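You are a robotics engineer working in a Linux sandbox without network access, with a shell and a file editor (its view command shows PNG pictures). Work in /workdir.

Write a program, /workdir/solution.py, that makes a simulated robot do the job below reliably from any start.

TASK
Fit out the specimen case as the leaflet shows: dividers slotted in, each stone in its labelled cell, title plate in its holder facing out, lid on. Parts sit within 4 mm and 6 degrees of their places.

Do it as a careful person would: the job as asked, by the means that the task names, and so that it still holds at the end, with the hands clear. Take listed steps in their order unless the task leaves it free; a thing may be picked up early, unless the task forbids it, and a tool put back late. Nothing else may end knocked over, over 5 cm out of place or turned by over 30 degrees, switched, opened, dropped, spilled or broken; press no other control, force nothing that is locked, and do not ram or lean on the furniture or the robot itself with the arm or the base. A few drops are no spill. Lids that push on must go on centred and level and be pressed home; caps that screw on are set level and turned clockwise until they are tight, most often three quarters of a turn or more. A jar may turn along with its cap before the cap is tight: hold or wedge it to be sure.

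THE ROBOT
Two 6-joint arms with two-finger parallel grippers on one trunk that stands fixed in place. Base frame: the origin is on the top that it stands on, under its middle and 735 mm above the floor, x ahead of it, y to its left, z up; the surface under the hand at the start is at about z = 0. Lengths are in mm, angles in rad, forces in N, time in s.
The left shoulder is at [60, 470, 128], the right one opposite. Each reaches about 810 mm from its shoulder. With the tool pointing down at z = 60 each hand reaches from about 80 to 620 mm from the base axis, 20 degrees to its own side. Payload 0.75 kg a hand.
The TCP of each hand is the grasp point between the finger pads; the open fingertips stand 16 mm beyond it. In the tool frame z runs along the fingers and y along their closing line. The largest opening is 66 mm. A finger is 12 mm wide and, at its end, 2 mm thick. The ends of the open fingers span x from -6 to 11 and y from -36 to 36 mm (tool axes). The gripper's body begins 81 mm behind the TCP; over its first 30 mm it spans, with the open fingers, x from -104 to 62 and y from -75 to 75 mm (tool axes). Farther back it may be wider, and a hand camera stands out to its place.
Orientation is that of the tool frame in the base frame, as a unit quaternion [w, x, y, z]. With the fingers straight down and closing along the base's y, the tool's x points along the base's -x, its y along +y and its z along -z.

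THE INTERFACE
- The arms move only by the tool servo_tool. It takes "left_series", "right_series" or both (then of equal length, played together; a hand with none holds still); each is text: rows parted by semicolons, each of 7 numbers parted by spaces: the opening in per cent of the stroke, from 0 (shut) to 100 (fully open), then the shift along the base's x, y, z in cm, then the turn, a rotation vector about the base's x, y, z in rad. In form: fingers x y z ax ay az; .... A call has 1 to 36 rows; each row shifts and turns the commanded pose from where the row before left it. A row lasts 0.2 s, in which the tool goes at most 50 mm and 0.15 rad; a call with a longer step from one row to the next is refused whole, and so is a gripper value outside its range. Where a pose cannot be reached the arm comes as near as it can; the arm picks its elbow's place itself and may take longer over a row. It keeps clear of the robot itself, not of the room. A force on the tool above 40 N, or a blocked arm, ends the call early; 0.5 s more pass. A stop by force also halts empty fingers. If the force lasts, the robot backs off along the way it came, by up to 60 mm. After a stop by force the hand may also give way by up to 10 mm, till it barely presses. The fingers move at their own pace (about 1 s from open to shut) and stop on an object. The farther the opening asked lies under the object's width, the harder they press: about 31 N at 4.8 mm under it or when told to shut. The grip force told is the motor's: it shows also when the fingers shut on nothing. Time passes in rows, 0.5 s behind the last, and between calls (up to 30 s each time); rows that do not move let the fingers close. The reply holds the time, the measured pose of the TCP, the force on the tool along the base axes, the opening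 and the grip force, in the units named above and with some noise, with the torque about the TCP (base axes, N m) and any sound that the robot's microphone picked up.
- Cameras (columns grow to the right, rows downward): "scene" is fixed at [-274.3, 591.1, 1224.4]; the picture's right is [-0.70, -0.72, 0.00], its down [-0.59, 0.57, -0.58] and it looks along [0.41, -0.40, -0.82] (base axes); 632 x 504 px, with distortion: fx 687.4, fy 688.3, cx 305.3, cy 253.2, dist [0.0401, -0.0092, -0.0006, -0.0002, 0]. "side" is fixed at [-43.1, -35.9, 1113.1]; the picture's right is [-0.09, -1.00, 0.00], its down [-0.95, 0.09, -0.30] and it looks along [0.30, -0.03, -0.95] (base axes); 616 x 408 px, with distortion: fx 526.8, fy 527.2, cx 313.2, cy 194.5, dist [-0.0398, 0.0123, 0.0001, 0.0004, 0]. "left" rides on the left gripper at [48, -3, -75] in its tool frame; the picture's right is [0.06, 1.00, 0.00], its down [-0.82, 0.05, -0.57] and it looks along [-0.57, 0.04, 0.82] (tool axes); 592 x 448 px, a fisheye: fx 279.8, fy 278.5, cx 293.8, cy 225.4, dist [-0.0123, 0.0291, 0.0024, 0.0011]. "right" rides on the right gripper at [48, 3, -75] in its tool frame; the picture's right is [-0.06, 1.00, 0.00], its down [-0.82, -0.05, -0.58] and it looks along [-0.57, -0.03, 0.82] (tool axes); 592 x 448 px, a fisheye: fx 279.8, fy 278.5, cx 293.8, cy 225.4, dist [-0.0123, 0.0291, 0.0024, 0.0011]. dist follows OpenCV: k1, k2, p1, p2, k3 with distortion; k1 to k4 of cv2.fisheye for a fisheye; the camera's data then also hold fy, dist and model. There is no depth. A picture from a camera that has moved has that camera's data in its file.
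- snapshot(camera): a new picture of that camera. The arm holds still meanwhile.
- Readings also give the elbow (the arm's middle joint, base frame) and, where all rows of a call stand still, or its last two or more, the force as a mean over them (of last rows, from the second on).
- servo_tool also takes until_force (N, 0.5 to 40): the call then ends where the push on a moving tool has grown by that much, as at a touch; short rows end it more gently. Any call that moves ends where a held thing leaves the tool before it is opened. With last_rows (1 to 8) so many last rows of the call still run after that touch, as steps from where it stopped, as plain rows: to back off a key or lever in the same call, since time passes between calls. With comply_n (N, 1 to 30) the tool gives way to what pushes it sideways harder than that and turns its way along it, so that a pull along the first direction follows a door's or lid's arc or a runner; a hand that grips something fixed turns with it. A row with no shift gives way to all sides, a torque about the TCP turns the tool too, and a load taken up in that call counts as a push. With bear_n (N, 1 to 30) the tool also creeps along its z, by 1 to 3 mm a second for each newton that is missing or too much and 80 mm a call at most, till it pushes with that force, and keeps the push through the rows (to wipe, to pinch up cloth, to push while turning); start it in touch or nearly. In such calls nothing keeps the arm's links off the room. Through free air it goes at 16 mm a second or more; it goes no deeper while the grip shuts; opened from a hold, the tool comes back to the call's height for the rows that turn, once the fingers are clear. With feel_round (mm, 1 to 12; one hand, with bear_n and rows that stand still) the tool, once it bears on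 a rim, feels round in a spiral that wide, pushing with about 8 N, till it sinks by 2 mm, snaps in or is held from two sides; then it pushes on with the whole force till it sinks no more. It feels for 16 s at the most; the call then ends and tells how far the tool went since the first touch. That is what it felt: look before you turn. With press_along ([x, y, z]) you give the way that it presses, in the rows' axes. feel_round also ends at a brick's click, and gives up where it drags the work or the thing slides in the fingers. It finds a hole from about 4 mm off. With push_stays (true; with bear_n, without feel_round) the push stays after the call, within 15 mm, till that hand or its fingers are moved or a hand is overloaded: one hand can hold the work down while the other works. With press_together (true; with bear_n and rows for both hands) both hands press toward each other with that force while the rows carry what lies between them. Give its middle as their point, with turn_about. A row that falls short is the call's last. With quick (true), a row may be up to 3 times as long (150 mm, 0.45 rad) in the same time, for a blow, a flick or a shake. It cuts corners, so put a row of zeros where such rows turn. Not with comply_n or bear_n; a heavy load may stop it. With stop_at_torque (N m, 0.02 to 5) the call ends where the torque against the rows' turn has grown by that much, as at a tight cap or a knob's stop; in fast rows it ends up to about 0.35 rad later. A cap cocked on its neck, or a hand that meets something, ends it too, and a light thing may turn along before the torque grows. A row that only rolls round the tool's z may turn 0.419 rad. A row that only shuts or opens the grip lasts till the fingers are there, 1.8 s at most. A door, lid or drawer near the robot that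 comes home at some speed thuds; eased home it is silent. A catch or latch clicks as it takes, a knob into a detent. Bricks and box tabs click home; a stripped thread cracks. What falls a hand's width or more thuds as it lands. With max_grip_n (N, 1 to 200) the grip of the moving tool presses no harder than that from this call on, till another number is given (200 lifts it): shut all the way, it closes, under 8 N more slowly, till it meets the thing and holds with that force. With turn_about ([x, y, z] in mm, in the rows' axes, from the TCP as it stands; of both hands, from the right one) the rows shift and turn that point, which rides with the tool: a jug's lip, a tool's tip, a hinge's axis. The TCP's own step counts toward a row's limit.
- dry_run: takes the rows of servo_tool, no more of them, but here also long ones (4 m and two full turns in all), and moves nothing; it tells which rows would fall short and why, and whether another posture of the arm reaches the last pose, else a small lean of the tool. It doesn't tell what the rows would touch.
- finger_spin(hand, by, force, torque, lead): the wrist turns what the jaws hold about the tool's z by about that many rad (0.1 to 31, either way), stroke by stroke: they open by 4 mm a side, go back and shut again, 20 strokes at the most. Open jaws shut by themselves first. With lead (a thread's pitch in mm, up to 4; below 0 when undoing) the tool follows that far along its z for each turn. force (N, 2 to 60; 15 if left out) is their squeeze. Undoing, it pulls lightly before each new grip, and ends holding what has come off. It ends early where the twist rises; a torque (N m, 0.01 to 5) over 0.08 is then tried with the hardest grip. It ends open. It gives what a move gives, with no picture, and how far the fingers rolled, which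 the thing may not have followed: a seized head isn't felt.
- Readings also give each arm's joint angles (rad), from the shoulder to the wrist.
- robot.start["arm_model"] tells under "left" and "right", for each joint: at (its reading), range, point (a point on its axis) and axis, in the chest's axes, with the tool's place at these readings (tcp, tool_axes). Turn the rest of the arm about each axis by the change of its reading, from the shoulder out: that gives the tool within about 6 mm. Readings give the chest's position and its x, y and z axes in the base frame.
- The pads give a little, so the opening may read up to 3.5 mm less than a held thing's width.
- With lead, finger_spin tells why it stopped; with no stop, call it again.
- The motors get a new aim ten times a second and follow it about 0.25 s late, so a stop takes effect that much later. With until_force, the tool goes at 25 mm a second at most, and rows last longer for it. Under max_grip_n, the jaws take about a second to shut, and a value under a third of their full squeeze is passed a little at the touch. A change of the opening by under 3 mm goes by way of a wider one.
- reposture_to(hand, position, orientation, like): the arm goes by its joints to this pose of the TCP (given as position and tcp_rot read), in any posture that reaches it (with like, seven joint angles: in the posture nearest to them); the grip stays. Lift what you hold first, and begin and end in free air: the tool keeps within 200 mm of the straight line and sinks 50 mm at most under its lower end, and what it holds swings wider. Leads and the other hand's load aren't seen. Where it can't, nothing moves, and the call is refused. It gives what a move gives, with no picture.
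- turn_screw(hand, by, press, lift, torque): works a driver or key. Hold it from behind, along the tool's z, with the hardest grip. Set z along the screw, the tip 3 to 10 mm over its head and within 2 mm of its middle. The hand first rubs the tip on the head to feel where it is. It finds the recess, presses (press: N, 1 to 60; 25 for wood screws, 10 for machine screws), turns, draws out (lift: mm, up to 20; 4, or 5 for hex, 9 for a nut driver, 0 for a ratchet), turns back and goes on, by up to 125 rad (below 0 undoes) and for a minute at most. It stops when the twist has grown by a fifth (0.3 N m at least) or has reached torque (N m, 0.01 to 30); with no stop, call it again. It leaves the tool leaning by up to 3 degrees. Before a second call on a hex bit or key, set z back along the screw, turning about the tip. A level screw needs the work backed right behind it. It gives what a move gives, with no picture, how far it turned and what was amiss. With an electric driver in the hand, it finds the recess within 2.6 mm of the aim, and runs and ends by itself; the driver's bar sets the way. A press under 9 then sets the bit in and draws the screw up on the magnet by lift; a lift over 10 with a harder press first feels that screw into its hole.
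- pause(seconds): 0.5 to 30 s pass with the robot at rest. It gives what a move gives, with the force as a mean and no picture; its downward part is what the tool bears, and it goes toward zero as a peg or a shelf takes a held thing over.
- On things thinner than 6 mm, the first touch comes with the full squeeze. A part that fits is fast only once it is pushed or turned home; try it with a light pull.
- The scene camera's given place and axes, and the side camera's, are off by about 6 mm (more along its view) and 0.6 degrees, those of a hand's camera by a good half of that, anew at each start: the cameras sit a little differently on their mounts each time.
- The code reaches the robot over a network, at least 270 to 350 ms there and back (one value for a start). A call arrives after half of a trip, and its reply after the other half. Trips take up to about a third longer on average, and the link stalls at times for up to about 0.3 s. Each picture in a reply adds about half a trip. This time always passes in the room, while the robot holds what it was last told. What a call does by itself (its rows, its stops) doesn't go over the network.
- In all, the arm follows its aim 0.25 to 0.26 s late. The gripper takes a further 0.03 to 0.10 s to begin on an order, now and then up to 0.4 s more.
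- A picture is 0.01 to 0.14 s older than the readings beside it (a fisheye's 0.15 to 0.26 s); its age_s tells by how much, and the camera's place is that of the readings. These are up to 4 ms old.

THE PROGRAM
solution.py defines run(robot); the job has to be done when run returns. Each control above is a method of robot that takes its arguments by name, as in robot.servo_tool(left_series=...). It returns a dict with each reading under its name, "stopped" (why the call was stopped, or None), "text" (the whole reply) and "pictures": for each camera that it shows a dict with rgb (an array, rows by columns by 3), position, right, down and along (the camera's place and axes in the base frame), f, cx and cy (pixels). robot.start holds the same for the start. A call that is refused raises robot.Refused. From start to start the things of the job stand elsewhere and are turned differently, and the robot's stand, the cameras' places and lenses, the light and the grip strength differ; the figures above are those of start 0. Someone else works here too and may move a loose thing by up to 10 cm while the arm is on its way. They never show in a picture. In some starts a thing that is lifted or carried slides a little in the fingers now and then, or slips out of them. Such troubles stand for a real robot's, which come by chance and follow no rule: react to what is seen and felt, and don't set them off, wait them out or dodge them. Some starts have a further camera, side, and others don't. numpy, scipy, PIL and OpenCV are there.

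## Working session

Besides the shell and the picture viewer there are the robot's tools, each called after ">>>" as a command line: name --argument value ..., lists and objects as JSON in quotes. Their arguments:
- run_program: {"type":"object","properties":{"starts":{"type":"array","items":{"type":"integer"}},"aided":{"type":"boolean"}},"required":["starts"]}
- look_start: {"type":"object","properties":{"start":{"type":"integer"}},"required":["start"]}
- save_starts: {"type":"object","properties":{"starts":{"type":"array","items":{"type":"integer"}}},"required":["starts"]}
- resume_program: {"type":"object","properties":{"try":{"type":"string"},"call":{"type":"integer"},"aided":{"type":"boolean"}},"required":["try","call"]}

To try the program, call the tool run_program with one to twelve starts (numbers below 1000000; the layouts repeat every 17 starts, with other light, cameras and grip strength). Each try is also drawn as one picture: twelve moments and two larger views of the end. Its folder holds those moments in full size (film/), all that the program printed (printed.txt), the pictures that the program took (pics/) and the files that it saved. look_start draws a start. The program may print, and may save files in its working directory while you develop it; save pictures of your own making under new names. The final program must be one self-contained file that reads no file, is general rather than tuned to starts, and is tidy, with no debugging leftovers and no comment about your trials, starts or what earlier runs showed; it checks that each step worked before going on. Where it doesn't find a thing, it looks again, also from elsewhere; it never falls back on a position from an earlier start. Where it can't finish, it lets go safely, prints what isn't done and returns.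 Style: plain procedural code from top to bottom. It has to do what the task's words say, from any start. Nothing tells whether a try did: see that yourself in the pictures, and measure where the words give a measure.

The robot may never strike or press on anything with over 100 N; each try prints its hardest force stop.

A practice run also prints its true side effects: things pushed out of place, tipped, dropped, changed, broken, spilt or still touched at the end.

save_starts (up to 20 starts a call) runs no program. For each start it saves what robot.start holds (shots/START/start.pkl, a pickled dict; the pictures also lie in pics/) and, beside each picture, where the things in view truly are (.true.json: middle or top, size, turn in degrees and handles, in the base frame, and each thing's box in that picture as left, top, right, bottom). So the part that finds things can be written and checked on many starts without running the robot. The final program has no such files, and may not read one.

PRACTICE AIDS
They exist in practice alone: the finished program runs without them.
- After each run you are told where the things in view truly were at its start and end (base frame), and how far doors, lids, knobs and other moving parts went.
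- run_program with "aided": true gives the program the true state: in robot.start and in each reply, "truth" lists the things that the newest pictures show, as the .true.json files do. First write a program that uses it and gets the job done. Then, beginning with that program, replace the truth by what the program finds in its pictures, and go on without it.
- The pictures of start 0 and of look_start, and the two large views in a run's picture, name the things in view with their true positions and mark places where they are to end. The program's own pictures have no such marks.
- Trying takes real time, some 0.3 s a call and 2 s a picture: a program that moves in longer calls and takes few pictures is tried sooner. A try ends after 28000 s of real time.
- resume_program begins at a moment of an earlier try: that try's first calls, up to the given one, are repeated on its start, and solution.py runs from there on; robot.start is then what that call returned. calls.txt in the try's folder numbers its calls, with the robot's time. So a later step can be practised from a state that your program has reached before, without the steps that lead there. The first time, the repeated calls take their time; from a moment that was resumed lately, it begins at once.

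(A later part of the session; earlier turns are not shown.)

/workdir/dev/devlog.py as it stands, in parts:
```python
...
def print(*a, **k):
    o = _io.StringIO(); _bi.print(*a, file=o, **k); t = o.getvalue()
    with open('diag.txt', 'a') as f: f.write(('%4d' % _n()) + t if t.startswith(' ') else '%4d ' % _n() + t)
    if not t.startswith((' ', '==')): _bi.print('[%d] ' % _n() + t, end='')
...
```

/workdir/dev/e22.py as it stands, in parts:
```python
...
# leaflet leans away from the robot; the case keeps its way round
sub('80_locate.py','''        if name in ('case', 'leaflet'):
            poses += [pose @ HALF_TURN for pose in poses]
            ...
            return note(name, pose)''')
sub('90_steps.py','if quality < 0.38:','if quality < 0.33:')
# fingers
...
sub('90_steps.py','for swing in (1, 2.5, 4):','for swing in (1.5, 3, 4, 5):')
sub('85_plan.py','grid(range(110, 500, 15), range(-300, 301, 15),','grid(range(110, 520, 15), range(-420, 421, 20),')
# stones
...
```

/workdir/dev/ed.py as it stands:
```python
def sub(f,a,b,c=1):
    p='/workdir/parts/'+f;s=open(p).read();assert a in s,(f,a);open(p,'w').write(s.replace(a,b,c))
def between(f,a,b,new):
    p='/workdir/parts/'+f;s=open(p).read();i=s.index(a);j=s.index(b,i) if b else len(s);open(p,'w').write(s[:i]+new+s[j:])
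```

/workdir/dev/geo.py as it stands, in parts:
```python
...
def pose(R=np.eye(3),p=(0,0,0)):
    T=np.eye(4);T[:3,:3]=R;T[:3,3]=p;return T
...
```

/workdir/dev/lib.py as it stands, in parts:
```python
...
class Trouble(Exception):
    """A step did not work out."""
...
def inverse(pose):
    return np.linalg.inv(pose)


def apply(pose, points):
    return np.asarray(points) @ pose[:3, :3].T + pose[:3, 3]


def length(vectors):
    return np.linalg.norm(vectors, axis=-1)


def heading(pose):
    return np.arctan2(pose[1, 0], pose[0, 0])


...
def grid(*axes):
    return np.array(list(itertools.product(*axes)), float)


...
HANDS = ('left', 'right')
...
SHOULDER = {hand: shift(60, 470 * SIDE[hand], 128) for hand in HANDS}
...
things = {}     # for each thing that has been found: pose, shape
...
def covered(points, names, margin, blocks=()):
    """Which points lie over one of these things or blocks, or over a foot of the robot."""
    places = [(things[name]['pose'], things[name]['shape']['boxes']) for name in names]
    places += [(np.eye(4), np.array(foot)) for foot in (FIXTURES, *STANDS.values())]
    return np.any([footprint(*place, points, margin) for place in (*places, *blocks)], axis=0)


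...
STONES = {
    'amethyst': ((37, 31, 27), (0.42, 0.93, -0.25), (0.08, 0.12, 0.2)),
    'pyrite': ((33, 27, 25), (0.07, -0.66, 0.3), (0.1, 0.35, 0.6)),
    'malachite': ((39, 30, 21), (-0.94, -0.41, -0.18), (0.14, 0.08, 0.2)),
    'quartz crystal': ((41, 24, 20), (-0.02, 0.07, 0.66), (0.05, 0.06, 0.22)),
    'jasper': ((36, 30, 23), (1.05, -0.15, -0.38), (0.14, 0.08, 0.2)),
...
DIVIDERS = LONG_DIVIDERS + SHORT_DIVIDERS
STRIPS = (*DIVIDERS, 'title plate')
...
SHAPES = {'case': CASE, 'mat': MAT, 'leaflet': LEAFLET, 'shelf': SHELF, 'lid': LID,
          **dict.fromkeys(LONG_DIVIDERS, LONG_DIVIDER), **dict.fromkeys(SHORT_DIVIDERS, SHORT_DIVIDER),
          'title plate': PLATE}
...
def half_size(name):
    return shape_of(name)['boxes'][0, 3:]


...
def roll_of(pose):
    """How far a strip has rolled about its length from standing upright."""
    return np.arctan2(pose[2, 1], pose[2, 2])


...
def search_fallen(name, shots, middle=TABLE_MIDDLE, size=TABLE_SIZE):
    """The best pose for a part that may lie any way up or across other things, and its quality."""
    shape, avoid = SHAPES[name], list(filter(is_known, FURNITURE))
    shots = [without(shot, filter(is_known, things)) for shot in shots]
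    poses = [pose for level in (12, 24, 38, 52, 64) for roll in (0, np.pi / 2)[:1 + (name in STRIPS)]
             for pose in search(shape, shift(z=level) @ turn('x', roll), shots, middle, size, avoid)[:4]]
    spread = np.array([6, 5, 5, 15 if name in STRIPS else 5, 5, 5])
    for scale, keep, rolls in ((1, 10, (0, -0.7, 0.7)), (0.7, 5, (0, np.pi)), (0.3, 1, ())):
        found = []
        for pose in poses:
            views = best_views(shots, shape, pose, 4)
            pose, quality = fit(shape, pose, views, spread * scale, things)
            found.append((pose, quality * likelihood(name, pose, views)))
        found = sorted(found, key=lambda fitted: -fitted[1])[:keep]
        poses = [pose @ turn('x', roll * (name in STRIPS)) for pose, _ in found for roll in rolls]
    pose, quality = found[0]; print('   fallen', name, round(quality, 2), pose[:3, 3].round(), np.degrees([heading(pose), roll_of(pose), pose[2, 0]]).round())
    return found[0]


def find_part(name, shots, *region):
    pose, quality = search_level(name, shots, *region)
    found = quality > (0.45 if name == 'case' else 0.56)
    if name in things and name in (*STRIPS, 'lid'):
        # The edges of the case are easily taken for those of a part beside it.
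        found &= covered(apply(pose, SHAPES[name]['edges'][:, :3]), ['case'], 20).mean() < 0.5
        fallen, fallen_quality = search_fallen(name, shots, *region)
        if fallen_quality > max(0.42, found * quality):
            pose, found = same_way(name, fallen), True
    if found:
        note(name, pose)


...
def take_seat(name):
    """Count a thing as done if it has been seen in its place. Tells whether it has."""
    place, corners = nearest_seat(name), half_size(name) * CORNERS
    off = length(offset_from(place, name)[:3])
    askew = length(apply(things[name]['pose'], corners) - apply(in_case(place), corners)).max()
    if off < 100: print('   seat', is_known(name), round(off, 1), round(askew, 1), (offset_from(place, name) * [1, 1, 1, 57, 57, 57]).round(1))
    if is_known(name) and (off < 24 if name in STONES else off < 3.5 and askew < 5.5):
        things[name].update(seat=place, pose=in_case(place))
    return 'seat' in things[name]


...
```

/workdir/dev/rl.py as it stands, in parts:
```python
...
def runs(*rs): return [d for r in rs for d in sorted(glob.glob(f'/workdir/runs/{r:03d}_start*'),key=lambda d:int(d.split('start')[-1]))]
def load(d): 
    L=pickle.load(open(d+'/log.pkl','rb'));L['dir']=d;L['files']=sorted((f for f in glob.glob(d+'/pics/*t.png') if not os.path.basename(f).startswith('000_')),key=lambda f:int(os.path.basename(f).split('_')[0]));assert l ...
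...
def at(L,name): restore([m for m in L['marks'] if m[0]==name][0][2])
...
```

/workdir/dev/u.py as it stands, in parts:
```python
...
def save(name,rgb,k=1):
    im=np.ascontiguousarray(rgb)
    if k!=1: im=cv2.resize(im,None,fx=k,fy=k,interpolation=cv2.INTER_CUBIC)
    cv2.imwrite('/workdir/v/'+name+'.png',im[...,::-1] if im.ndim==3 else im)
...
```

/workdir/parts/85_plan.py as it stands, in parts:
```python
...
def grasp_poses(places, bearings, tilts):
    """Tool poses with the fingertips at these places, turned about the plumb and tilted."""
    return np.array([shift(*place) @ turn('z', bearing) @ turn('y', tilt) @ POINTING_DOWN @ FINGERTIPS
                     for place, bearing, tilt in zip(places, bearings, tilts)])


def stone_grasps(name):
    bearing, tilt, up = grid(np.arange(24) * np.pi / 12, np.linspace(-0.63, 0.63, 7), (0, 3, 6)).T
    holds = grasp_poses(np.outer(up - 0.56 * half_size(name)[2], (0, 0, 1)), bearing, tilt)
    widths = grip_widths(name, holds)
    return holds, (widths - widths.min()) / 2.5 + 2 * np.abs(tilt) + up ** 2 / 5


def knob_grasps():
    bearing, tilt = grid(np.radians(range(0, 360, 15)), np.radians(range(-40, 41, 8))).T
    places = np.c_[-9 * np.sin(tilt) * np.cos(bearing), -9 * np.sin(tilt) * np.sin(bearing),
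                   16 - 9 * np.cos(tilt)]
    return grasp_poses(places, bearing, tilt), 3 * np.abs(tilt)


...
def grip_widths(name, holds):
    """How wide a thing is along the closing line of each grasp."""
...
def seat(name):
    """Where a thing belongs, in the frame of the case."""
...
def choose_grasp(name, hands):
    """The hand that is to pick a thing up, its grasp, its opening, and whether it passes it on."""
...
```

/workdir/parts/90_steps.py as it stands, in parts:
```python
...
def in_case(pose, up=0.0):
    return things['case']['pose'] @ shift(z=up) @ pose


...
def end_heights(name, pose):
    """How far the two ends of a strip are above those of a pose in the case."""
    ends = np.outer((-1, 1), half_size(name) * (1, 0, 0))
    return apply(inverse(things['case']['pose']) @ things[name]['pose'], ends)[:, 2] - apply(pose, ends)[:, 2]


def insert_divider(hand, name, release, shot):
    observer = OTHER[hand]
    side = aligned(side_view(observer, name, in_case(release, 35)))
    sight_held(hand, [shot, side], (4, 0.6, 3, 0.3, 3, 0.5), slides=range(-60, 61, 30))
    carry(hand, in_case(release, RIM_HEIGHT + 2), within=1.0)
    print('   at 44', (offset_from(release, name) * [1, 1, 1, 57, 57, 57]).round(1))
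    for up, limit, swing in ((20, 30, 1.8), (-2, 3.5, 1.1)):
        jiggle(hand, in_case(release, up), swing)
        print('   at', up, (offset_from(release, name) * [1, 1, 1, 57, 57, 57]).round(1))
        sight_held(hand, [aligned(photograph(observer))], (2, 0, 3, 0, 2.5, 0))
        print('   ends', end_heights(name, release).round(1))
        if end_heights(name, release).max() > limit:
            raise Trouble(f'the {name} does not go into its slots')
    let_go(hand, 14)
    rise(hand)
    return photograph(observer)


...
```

View /workdir/v/a.png

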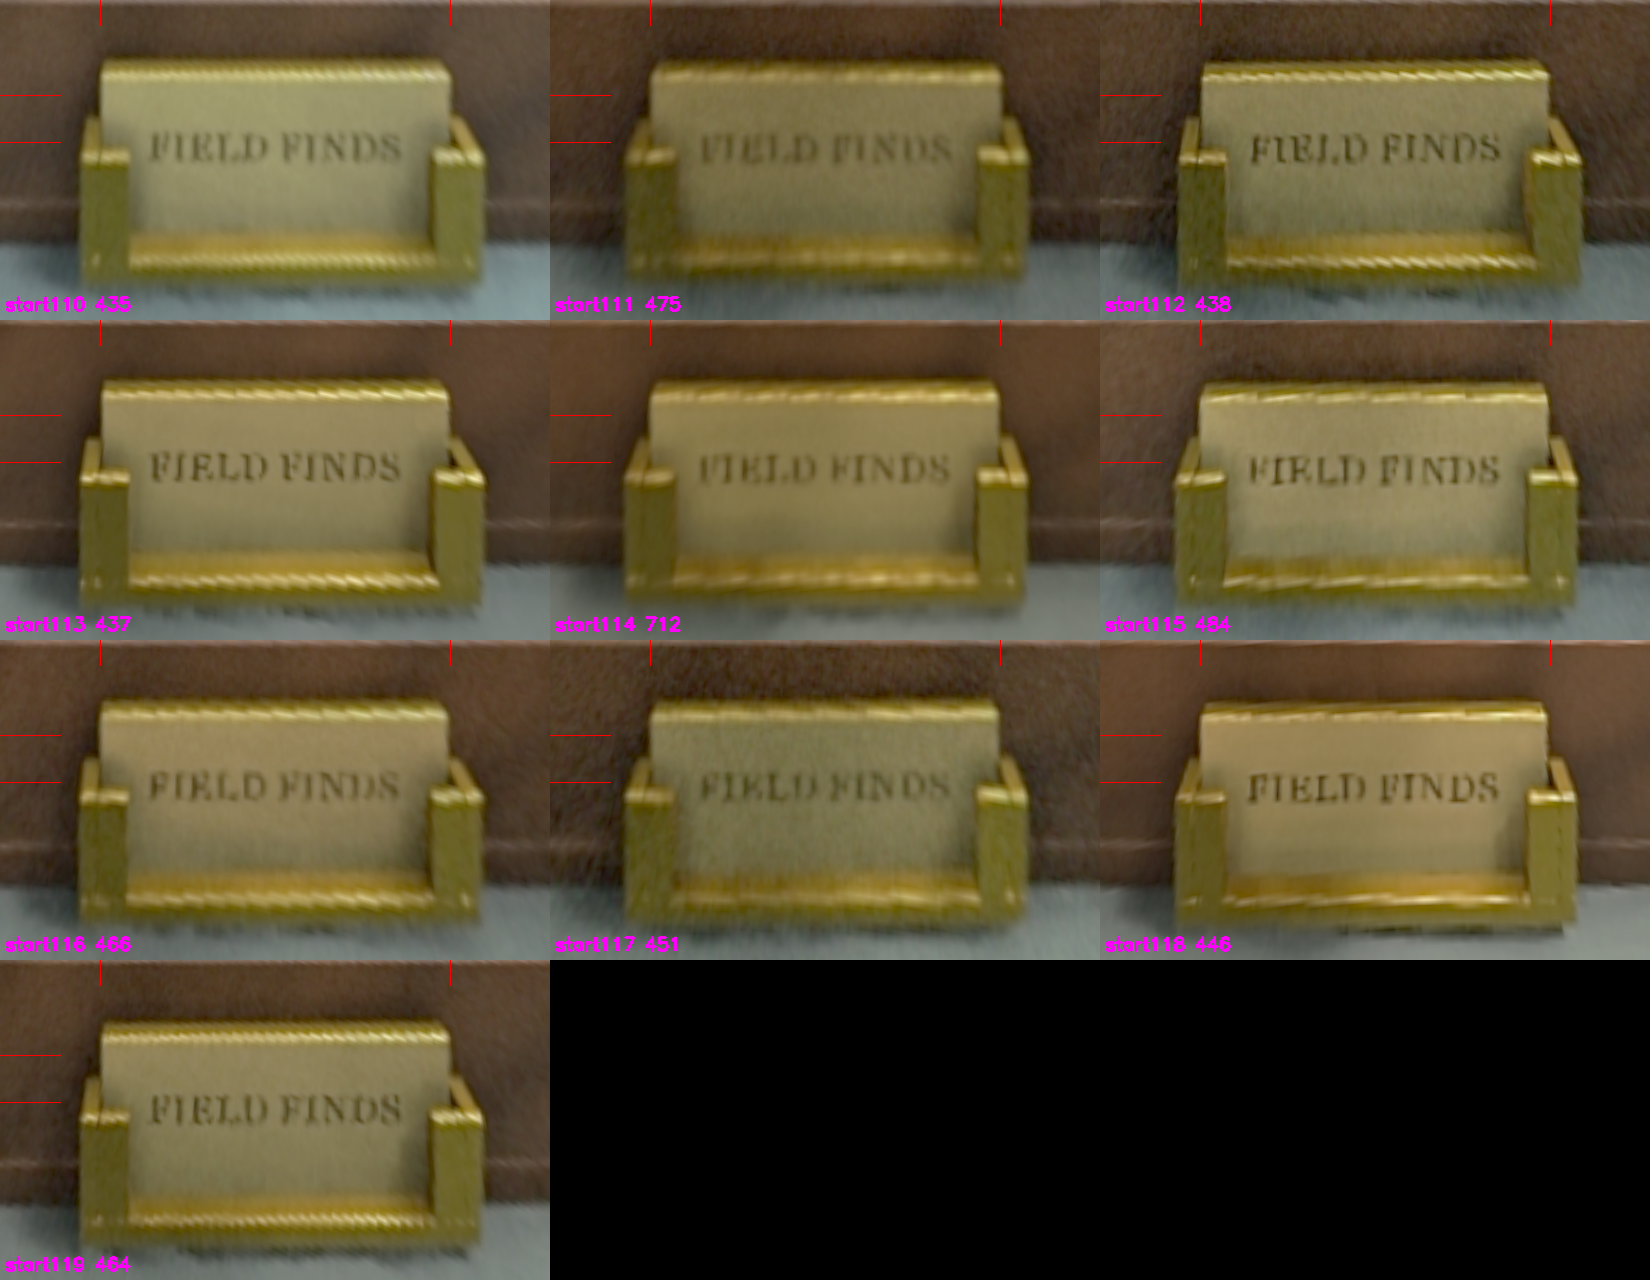

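```bash
cd /workdir/dev; cat > w4.py <<'EOF'
"""last picture of each try (works without devlog)"""
import glob,sys,os,cv2,numpy as np,u
ims=[]
for d in sorted(glob.glob('/workdir/runs/%03d_start*'%int(sys.argv[1]))):
    f=sorted((f for f in glob.glob(d+'/pics/*t.png')),key=lambda f:int(os.path.basename(f).split('_')[0]))[-1]
    im=cv2.imread(f)[...,::-1];im=np.uint8(255*(im/255.)**.75)[10:300,100:490]
    im=cv2.resize(im,None,fx=1.25,fy=1.25,interpolation=cv2.INTER_CUBIC)
    ims.append(cv2.putText(im,d.split('_')[-1],(5,20),0,.6,(255,0,255),2))
u.save('a',u.grid(ims,4))
EOF
python w4.py 17
```

```text
(no output)
```

View /workdir/v/a.png

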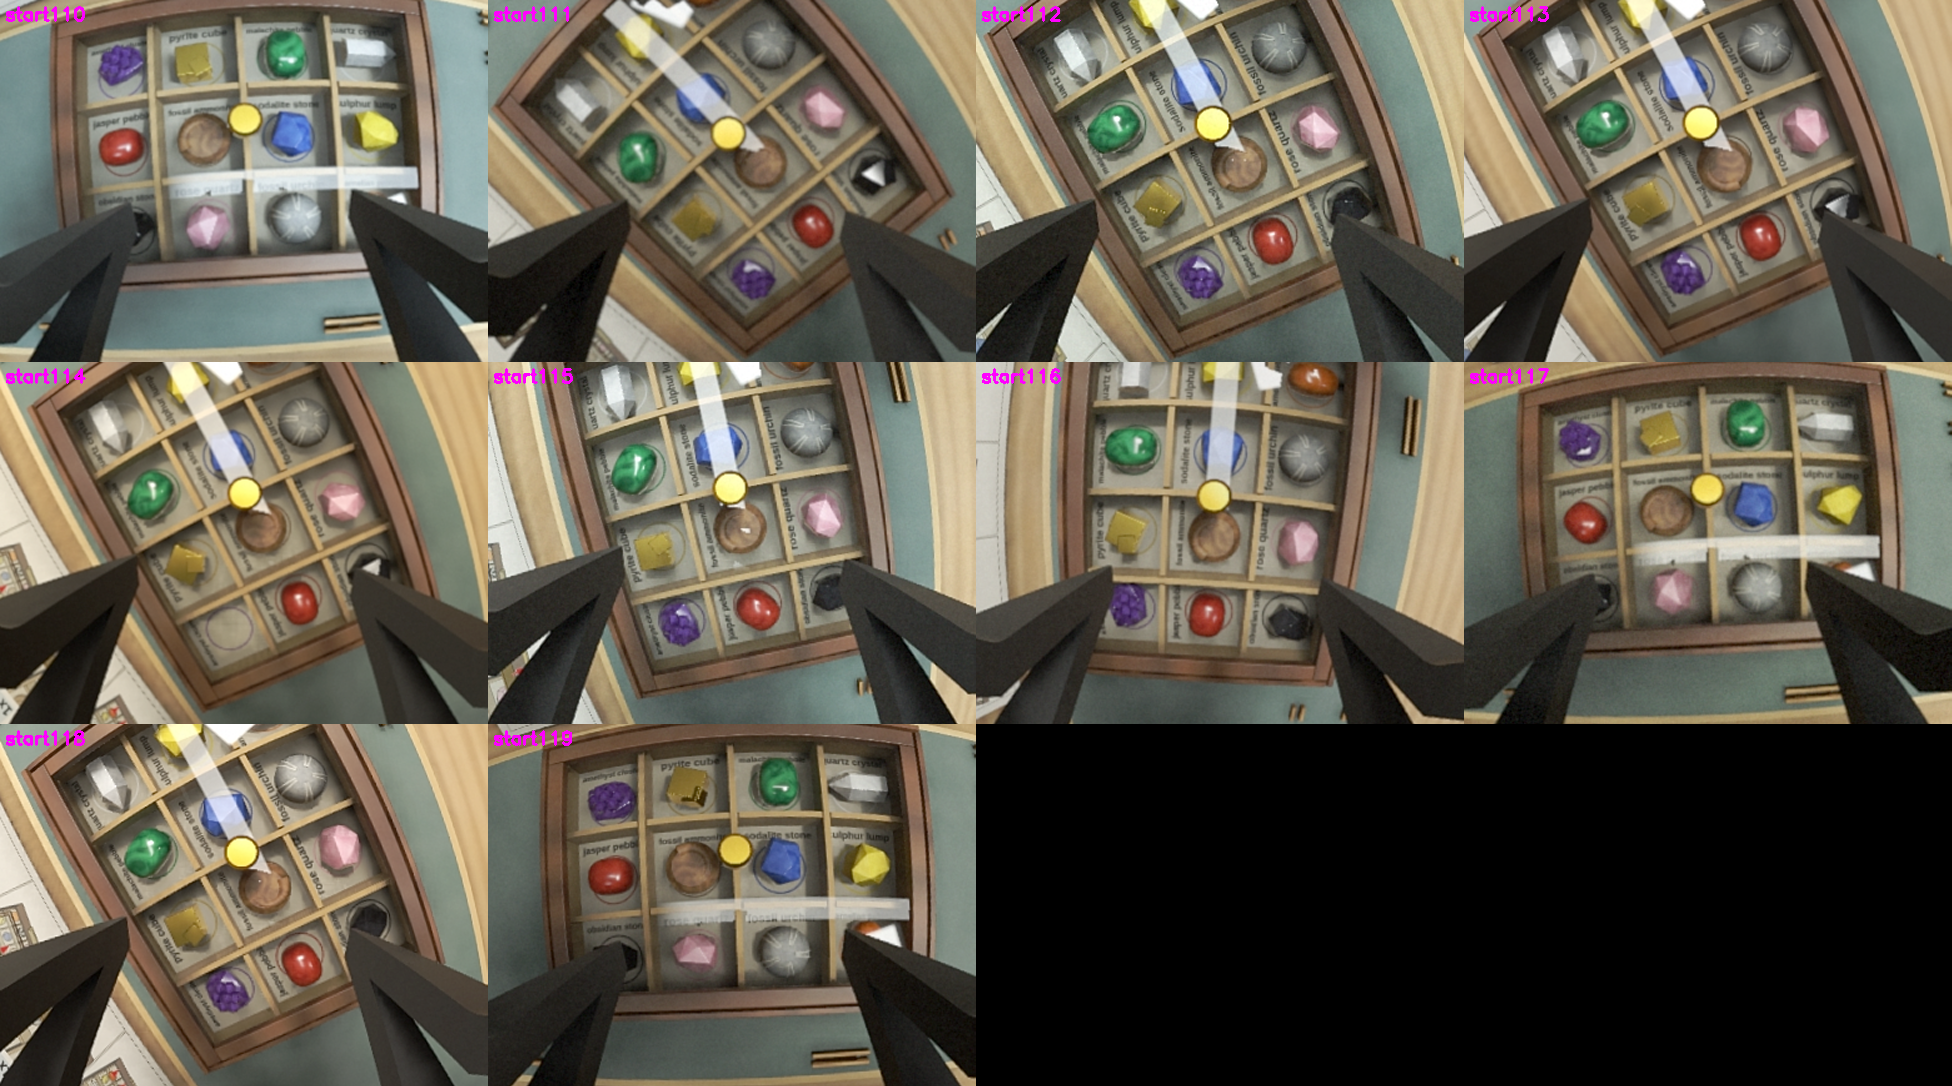

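```bash
cd /workdir; ls start0 start0/pics shots | head -40; ls shots/0 shots/0/pics 2>/dev/null; python - <<'EOF'
import json,glob
f=sorted(glob.glob('/workdir/shots/*/pics/*scene*.true.json')+glob.glob('/workdir/shots/*/*scene*.true.json'))[0]
t=json.load(open(f));print(f,type(t));
T=t if isinstance(t,list) else t.get('things',t)
for x in (T if isinstance(T,list) else [T])[:9]: print(str(x)[:400])
EOF
```

```text
shots:
0
1
10
11
12
13
14
15
16
2
3
4
5
6
7
8
9

start0:
pics

start0/pics:
000_left.json
000_left.png
000_right.json
000_right.png
000_scene.json
000_scene.png
000_side.json
000_side.png
shots/0:
pics
start.pkl

shots/0/pics:
000_left.json
000_left.png
000_left.true.json
000_right.json
000_right.png
000_right.true.json
000_scene.json
000_scene.png
000_scene.true.json
000_side.json
000_side.png
000_side.true.json
/workdir/shots/0/pics/000_scene.true.json <class 'dict'>
{'name': 'specimen case', 'centre': [397.0, 0.0, 35.0], 'size': [266.0, 211.0, 52.0], 'yaw': -90.0, 'tilt': 0, 'foot_top_z': [9.0, 61.0], 'box': [208, 173, 365, 301]}
{'name': 'short divider', 'centre': [520.0, -300.0, 22.0], 'size': [191.0, 4.0, 26.0], 'yaw': -90.0, 'tilt': 0, 'foot_top_z': [9.0, 35.0], 'box': [316, 116, 370, 159]}
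{'name': 'short divider', 'centre': [480.0, -300.0, 22.0], 'size': [191.0, 4.0, 26.0], 'yaw': -90.0, 'tilt': 0, 'foot_top_z': [9.0, 35.0], 'box': [328, 122, 382, 168]}
{'name': 'short divider', 'centre': [440.0, -300.0, 22.0], 'size': [191.0, 4.0, 26.0], 'yaw': -90.0, 'tilt': 0, 'foot_top_z': [9.0, 35.0], 'box': [340, 128, 398, 177]}
{'name': 'long divider', 'centre': [250.0, 295.0, 22.0], 'size': [253.0, 4.0, 26.0], 'yaw': -90.0, 'tilt': 0, 'foot_top_z': [9.0, 35.0], 'box': [173, 320, 277, 411]}
{'name': 'long divider', 'centre': [305.0, 295.0, 22.0], 'size': [253.0, 4.0, 26.0], 'yaw': -90.0, 'tilt': 0, 'foot_top_z': [9.0, 35.0], 'box': [155, 345, 205, 391]}
{'name': 'amethyst cluster', 'centre': [227.0, -268.0, 23.0], 'size': [36.0, 30.0, 27.0], 'yaw': -27.0, 'tilt': 0, 'foot_top_z': [9.0, 36.0], 'box': [422, 204, 436, 221]}
{'name': 'pyrite cube', 'centre': [429.0, -516.0, 13.0], 'size': [26.0, 24.0, 25.0], 'yaw': -108.0, 'tilt': 0, 'foot_top_z': [0.0, 25.0], 'box': [424, 106, 438, 122]}
{'name': 'malachite pebble', 'centre': [393.0, -181.0, 20.0], 'size': [38.0, 29.0, 21.0], 'yaw': 89.0, 'tilt': 0, 'foot_top_z': [9.0, 30.0], 'box': [340, 185, 356, 200]}
```

View /workdir/start0/pics/000_side.png

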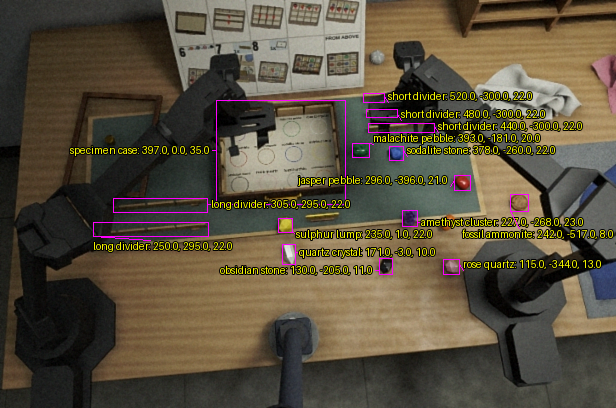

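```bash
cd /workdir; cp -r parts parts_017; cd dev; cat > e25.py <<'EOF'
from ed import *
between('85_plan.py',"def stone_grasps(name):","def knob_grasps():",'''def stone_grasps(name):
    """Grasps that reach below a stone's middle, best with that middle on the fingers' axis."""
    bearing, tilt, kind = grid(np.arange(24) * np.pi / 12, np.linspace(-0.63, 0.63, 7), range(4)).T
    up, short = np.array([(0, 0), (0, 0.7), (3, 0), (6, 0)])[kind.astype(int)].T
    height = up - 0.56 * half_size(name)[2]
    ahead = height * np.tan(tilt) * (1 - short)
    places = np.c_[ahead * np.cos(bearing), ahead * np.sin(bearing), height]
    holds = grasp_poses(places, bearing, tilt)
    widths = grip_widths(name, holds)
    return holds, (widths - widths.min()) / 2.5 + 2 * np.abs(tilt) + up ** 2 / 5 + 10 * short


''')
sub('90_steps.py',"for up, limit, swing in ((20, 30, 1.8), (-2, 3.5, 1.1)):","for up, limit, swing in ((20, 30, 1.8), (-2, 12, 1.1), (-5, 3.5, 1.1)):")
sub('90_steps.py',"""            raise Trouble(f'the {name} does not go into its slots')
""","""            raise Trouble(f'the {name} does not go into its slots')
        if end_heights(name, release).max() < 3:
            break
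""")
EOF
python e25.py; python build.py lib
cat > m4.py <<'EOF'
"""which stone grasps are chosen in the logged layouts"""
from mock import *
for d in runs(*map(int,sys.argv[1:])):
    try: at(load(d),'explored')
    except Exception: continue
    for n in DIVIDERS: things[n].update(seat=seat(n),pose=in_case(seat(n)))
    out=[]
    for n in STONES:
        if n not in things: continue
        with contextlib.redirect_stdout(io.StringIO()):
            try: h,hold,op,passing=choose_grasp(n,HANDS)
            except Trouble: out.append(n+' NONE');continue
        p=inverse(hold)[:3,3];T=things[n]['pose']@hold;r=length(T[:2,3]*0+things[n]['pose'][:2,3]-SHOULDER[h][:2,3])
        ex=grip_widths(n,hold)-things[n]['widths'].min()
        if abs(p[0]-3)>.5 or r<140 or ex>4 or 16-p[2]<3: out.append('%s r%.0f t%.0f ac%.1f d%.1f ex%.0f%s'%(n[:4],r,np.degrees(np.arccos(min(1,-T[2,2]))),p[0]-3,16-p[2],ex,' P'*passing))
        things[n].update(seat=seat(n),pose=in_case(seat(n)))
    print(d[-3:],*out,sep=' | ',flush=True)
EOF
export OMP_NUM_THREADS=1; (python m4.py 16 > /tmp/m1.txt 2>&1 &); time python m4.py 17; sleep 3; cat /tmp/m1.txt
```

```text
110 | quar r251 t0 ac0.0 d5.6 ex7
111 | obsi r617 t12 ac-0.0 d6.3 ex6
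112
113 | obsi r141 t24 ac-0.0 d6.7 ex6 P
100 | carn r466 t12 ac0.0 d6.0 ex12
101
102 | rose r139 t24 ac-0.0 d7.7 ex2
103Traceback (most recent call last):
  File "/workdir/dev/m4.py", line 6, in <module>
    for n in DIVIDERS: things[n].update(seat=seat(n),pose=in_case(seat(n)))
                       ~~~~~~^^^
KeyError: 'third short divider'

real	0m12.433s
user	0m11.712s
sys	0m0.667s
```

```bash
cd /workdir/dev; sed -i "s/    for n in DIVIDERS: things\[n\].update(seat=seat(n),pose=in_case(seat(n)))/    for n in DIVIDERS: note(n,in_case(seat(n)));things[n].update(seat=seat(n))/" m4.py; export OMP_NUM_THREADS=1; (python m4.py 16 12 > /tmp/m1.txt 2>&1 &); python m4.py 17; sleep 25; cat /tmp/m1.txt; cd ../runs; grep -E "find (first|second|third|title|lid)" 016_*/diag.txt 017_*/diag.txt | awk '$2<100' | sed -E 's/.*start([0-9]+).*find (.*) ([0-9.]+) \[.*/\3 \1 \2/' | sort -n | head -14; awk '$1<=90' 017_start114/diag.txt | grep find; awk '$1>=190 && $1<=226' 017_start114/diag.txt | cut -c1-140
```

```text
110 | quar r251 t0 ac0.0 d5.6 ex7
111 | obsi r617 t12 ac-0.0 d6.3 ex6
112
113 | obsi r141 t24 ac-0.0 d6.7 ex6 P
114 | amet r128 t24 ac0.0 d8.3 ex2 P | pyri r128 t36 ac0.0 d5.0 ex2
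115 | carn r468 t0 ac0.0 d5.9 ex9
116
117 | carn r468 t12 ac0.0 d6.0 ex12
118
119 | rose r138 t24 ac0.0 d7.7 ex0
100 | carn r466 t12 ac0.0 d6.0 ex12
101
102 | rose r139 t24 ac-0.0 d7.7 ex2
103
104
105
106
108
109
rt3
rt6
rt9
t11 | obsi r141 t24 ac-0.0 d6.7 ex6 P
t12 | amet r130 t24 ac0.0 d8.3 ex4 P | pyri r129 t36 ac0.0 d5.0 ex2
t13 | carn r468 t0 ac0.0 d5.9 ex10
t14
t15 | carn r467 t12 ac0.0 d6.0 ex12
t16
0.55 114 third short divider
0.55 114 third short divider
0.63 111 second long divider
0.63 111 second long divider
0.64 118 third short divider
0.64 118 third short divider
0.65 104 third short divider
0.65 104 third short divider
0.65 115 third short divider
0.65 115 third short divider
0.66 106 second short divider
0.66 106 second short divider
0.66 106 third short divider
0.66 106 third short divider
  78   find mat 0.66 [385.  49.   9.] 0
  78   find leaflet 0.76 [572.  15.  -0.] 2
  78   find lid 0.7 [531. 383.  18.] 82
  78   find first long divider 0.74 [256. 348.  22.] -90
  78   find second long divider 0.7 [311. 345.  22.] -90
  78   find first short divider 0.73 [ 445. -251.   22.] -90
  78   find second short divider 0.72 [ 485. -251.   22.] -90
  78   find third short divider 0.55 [ 525. -251.   22.] 90
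  78   find third short divider 0.55 [ 525. -251.   22.] 90
  78   find title plate 0.75 [250. -30.  24.] -90
 222   find third short divider 0.63 [ 525. -251.   22.] -90
 222   find third short divider 0.63 [ 525. -251.   22.] -90
 222   options [(2.1, 'right', 24, False), (3.1, 'right', 13, False), (3.1, 'right', 13, False)]
 224   confirm third short divider 0.79 [ 0.5  0.6  0.  -0.  -0.   0.1]
 226   at grasp [-0.4  0.7  0.7  0.1  0.2  0.1]
```

```bash
cd /workdir/dev; cat > e26.py <<'EOF'
from ed import *
sub('80_locate.py',"    found = quality > (0.45 if name == 'case' else 0.56)\n    if name in things and name in (*STRIPS, 'lid'):\n",
"    found = quality > 0.45\n    if name in things and name in (*STRIPS, 'lid'):\n")
sub('80_locate.py',"""        found &= covered(apply(pose, SHAPES[name]['edges'][:, :3]), ['case'], 20).mean() < 0.5
""","""        at_case = covered(apply(pose, SHAPES[name]['edges'][:, :3]), ['case'], 20)
        found = quality > 0.56 and at_case.mean() < 0.5
""")
sub('80_locate.py',"""    pose, quality = found[0]; print('   fallen', name, round(quality, 2), pose[:3, 3].round(), np.degrees([heading(pose), roll_of(pose), pose[2, 0]]).round())
""","""    print('   fallen', name, round(found[0][1], 2), found[0][0][:3, 3].round(), np.degrees([heading(found[0][0]), roll_of(found[0][0]), found[0][0][2, 0]]).round())
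""")
sub('90_steps.py',"    if off < 100: print('   seat',","    print('   seat',")
EOF
python e26.py; cat > build.py <<'EOF'
"""build.py [final | lib | extra files...] -> ../solution.py from parts; also lib.py for offline use"""
import sys,glob,re
src=''.join(open(f).read() for f in sorted(glob.glob('/workdir/parts/*.py')))
open('/workdir/dev/lib.py','w').write(src)
clean=re.sub(r"(?m)^ *print\('   .*\n",'',src).rstrip()+'\n'
open('/workdir/dev/clean.py','w').write(clean)
if sys.argv[1:]==['final']: open('/workdir/solution.py','w').write(clean)
elif sys.argv[1:]!=['lib']:
    open('/workdir/solution.py','w').write(src.rstrip()+'\n'+''.join('\n\n'+open(f).read() for f in sys.argv[1:]))
EOF
python build.py lib; wc -l clean.py; awk 'length>100' clean.py | wc -l; awk 'length>100{print FNR": "$0}' clean.py; grep -n "print(" clean.py; python -m pyflakes clean.py 2>&1 | head
```

```text
2152 clean.py
47
406:         for up, back in ((13, 0), (22, 0), (40, 0), (10, 0.25), (90, 0), (60, 0.25), (150, 0), (120, 0.25)):
462: BEST_SIGHT = np.radians(12)     # from the tool's axis: the part of the picture the fingers leave free
543:     x, y = np.meshgrid(*[(np.arange(round(side / scale)) + 0.5) * scale - side / 2 for side in size])
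606:             unseen = hidden(eyes[index], points, skip) | (busy & behind_arm(other, eyes[index], points))
673:     CASE_WALLS + [box((-96, 96), (-127, 127), (-10, 0)), box((-109.3, -102), (-39.5, 39.5), (-8, 17.5))],
675:     rectangle(102, 133, RIM_HEIGHT), rectangle(91, 122, LINER_HEIGHT), rectangle(91, 122, 0, piece=24),
683:                  rectangle(95.5, 126.3, 0), rectangle(83.7, 114.3, 0), rectangle(95.5, 126.3, -8, piece=24),
695:             outline += [(place - 2.2, y, z), (place - 2.2, y, 0), (place + 2.2, y, 0), (place + 2.2, y, z)]
696:         lines.append(edges(*np.array(outline + [(x, y, z)]) * (1, 1, notched_edge), closed=True, piece=10))
704: MAT_BORDER = [bar for s in (-1, 1) for bar in (box((151.7 * s, 159.5 * s), (-440, 440), (-MAT_TOP, 0)),
705:                                                box((-159.5, 159.5), (428 * s, 440 * s), (-MAT_TOP, 0)))]
706: MAT = make_shape([box((-159.5, 159.5), (-440, 440), (-MAT_TOP, 0))], rectangle(159.5, 440, 0, piece=24),
747:     band = (pixels[:, :, None] + normal[:, None, None] * offsets[:, None]).reshape(-1, len(offsets), 2)
867:     good = agreement(found['offsets'], found['weights'], np.zeros(len(found['rates'])), 0.6)[0] > 0.4
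888:     pose = max((fit(FINGERS, tool @ shift(z=depth), [shot], spread, things) for depth in (-8, 0, 8)),
982:     """Look over the table and view the card from all sides. Gives both sets of pictures, and the card."""
1004:     """The weight of a picture for some points: the more squarely it looks down on them, the more."""
1015:         inside[inside] = (points[inside][:, :2] - corner) @ (side[::-1] * [1, -1]) < margin * length(side)
1034:         vectors = cv2.merge([cv2.transform(part, np.ones((1, 3))) for part in (dy * dy - dx * dx, -2 * dx * dy)])
1134:     """Places, best first, where something of a stone's size stands out from the table or the mat."""
1151:         contrasts = [length((view - np.roll(view, step, (0, 1))) * np.float32([1, 1, 0.5])) for step in steps]
1185:         polar, valid = sample(cv2.GaussianBlur(view, (0, 0), 1.2), pixels), sample(np.uint8(valid), pixels, 0) > 0
1190:         unlike = (length(change[..., :2]) / 0.12) ** 2 + (change[..., 2] / np.where(change[..., 2] > 0, 0.2, 0.45)) ** 2
1249:     return (3 * np.log1p(misses ** 2 / 5).sum() + np.log(np.divide(variation, (0.07, 0.1, 0.2))).sum() / 2
1250:             + 12 * max(1.1 - outline['closed'], 0) + np.interp(outline['free'], (0.5, 0.75), (3, 0)))
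1287:         seen = list(itertools.islice(filter(None, (stone_outline(shot, spot) for shot in views)), 3))
1288:         if not seen or any(length(seen[0]['middle'] - other[0]['middle']) < 18 for other in sightings):
1316:           **dict.fromkeys(LONG_DIVIDERS, LONG_DIVIDER), **dict.fromkeys(SHORT_DIVIDERS, SHORT_DIVIDER),
1397:     poses = [pose for level in (12, 24, 38, 52, 64) for roll in (0, np.pi / 2)[:1 + (name in STRIPS)]
1398:              for pose in search(shape, shift(z=level) @ turn('x', roll), shots, middle, size, avoid)[:4]]
1490:         [box((495, 700), (-260, 260), (0, 310)), box((600, 850), (-260, -900), (0, 150))], screens=[])}
1520:     return np.array([shift(*place) @ turn('z', bearing) @ turn('y', tilt) @ POINTING_DOWN @ FINGERTIPS
1549:         offsets, depth = np.array([-0.87, -0.65, -0.46, -0.24, 0, 0.24, 0.46, 0.65, 0.87]) * half_length, 16
1556:         along, bearing, tilt, up = grid(offsets, (0, np.pi), np.radians(range(-40, 41, 10)), (0, 0.25)).T
1581:         return shift(*CELLS[list(STONES).index(name)] + (RING_OFFSET / 2, 0, STONES[name][0][2] / 2))
1613:         room = clearance(hand, joints[some], balls, [name], floor=-2 * (name not in STRIPS), other_arm=False)
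1614:         cost[some] = np.where(room > 0.3, 0.2 / (margin[some] + 0.05) + 3 / (np.abs(room) + 0.7), np.inf)
1652:     x, y, z, bearing = grid((230, 300, 370), (-70, 0, 70), (130, 190), np.radians(range(0, 360, 20))).T
1655:     for roll, pitch in np.radians([(0, 0), (45, 0), (-45, 0), (90, 0), (-90, 0), (0, 90), (0, -90)]):
1659:         strain = [np.where(margin > 0.12, 0.2 / (np.abs(margin) + 0.05), np.inf) for margin in margins]
1660:         cost = strain[0][:, first] + strain[1][:, second] + pairs[first, second] + abs(roll) + abs(pitch)
1664:         joints = {giver: joints_for(giver, way[3] @ way[1]), taker: joints_for(taker, way[3] @ way[2])}
1820:     """Pick a thing up after a close look. Tells the hand, and whether it is to pass the thing on."""
1855:     way = meeting(name, giver, hold, np.zeros(1)) or meeting(name, giver, hold, np.zeros(1), direct=False)
1940:     return apply(inverse(things['case']['pose']) @ things[name]['pose'], ends)[:, 2] - apply(pose, ends)[:, 2]
1976:     return [in_case(shift(*corner + row[:3]) @ turn('x', -row[3]) @ shift(*-corner) @ release) for row in rows]
1988:     sight_held(hand, [aligned(photograph(hand)), aligned(photograph(observer))], (1.5, 0.7, 2, 1.5, 6, 0.7))
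1009:def footprint(pose, boxes, points, margin):
1023:    return np.any([footprint(*place, points, margin) for place in (*places, *blocks)], axis=0)
1074:        best[footprint(poses[-1] @ inverse(lie), [box(*core, (0, 0))], points, 8)
1254:    return np.select([footprint(things[name]['pose'], things[name]['shape']['boxes'], points, 0)
2107:            print(f'{name}: {trouble}')
2147:        print(f'The job cannot be begun: {trouble}')
2152:    print('Not in place: ' + ', '.join(undone) if undone else 'The case is fitted out and closed.')
python3.13: No module named pyflakes
```

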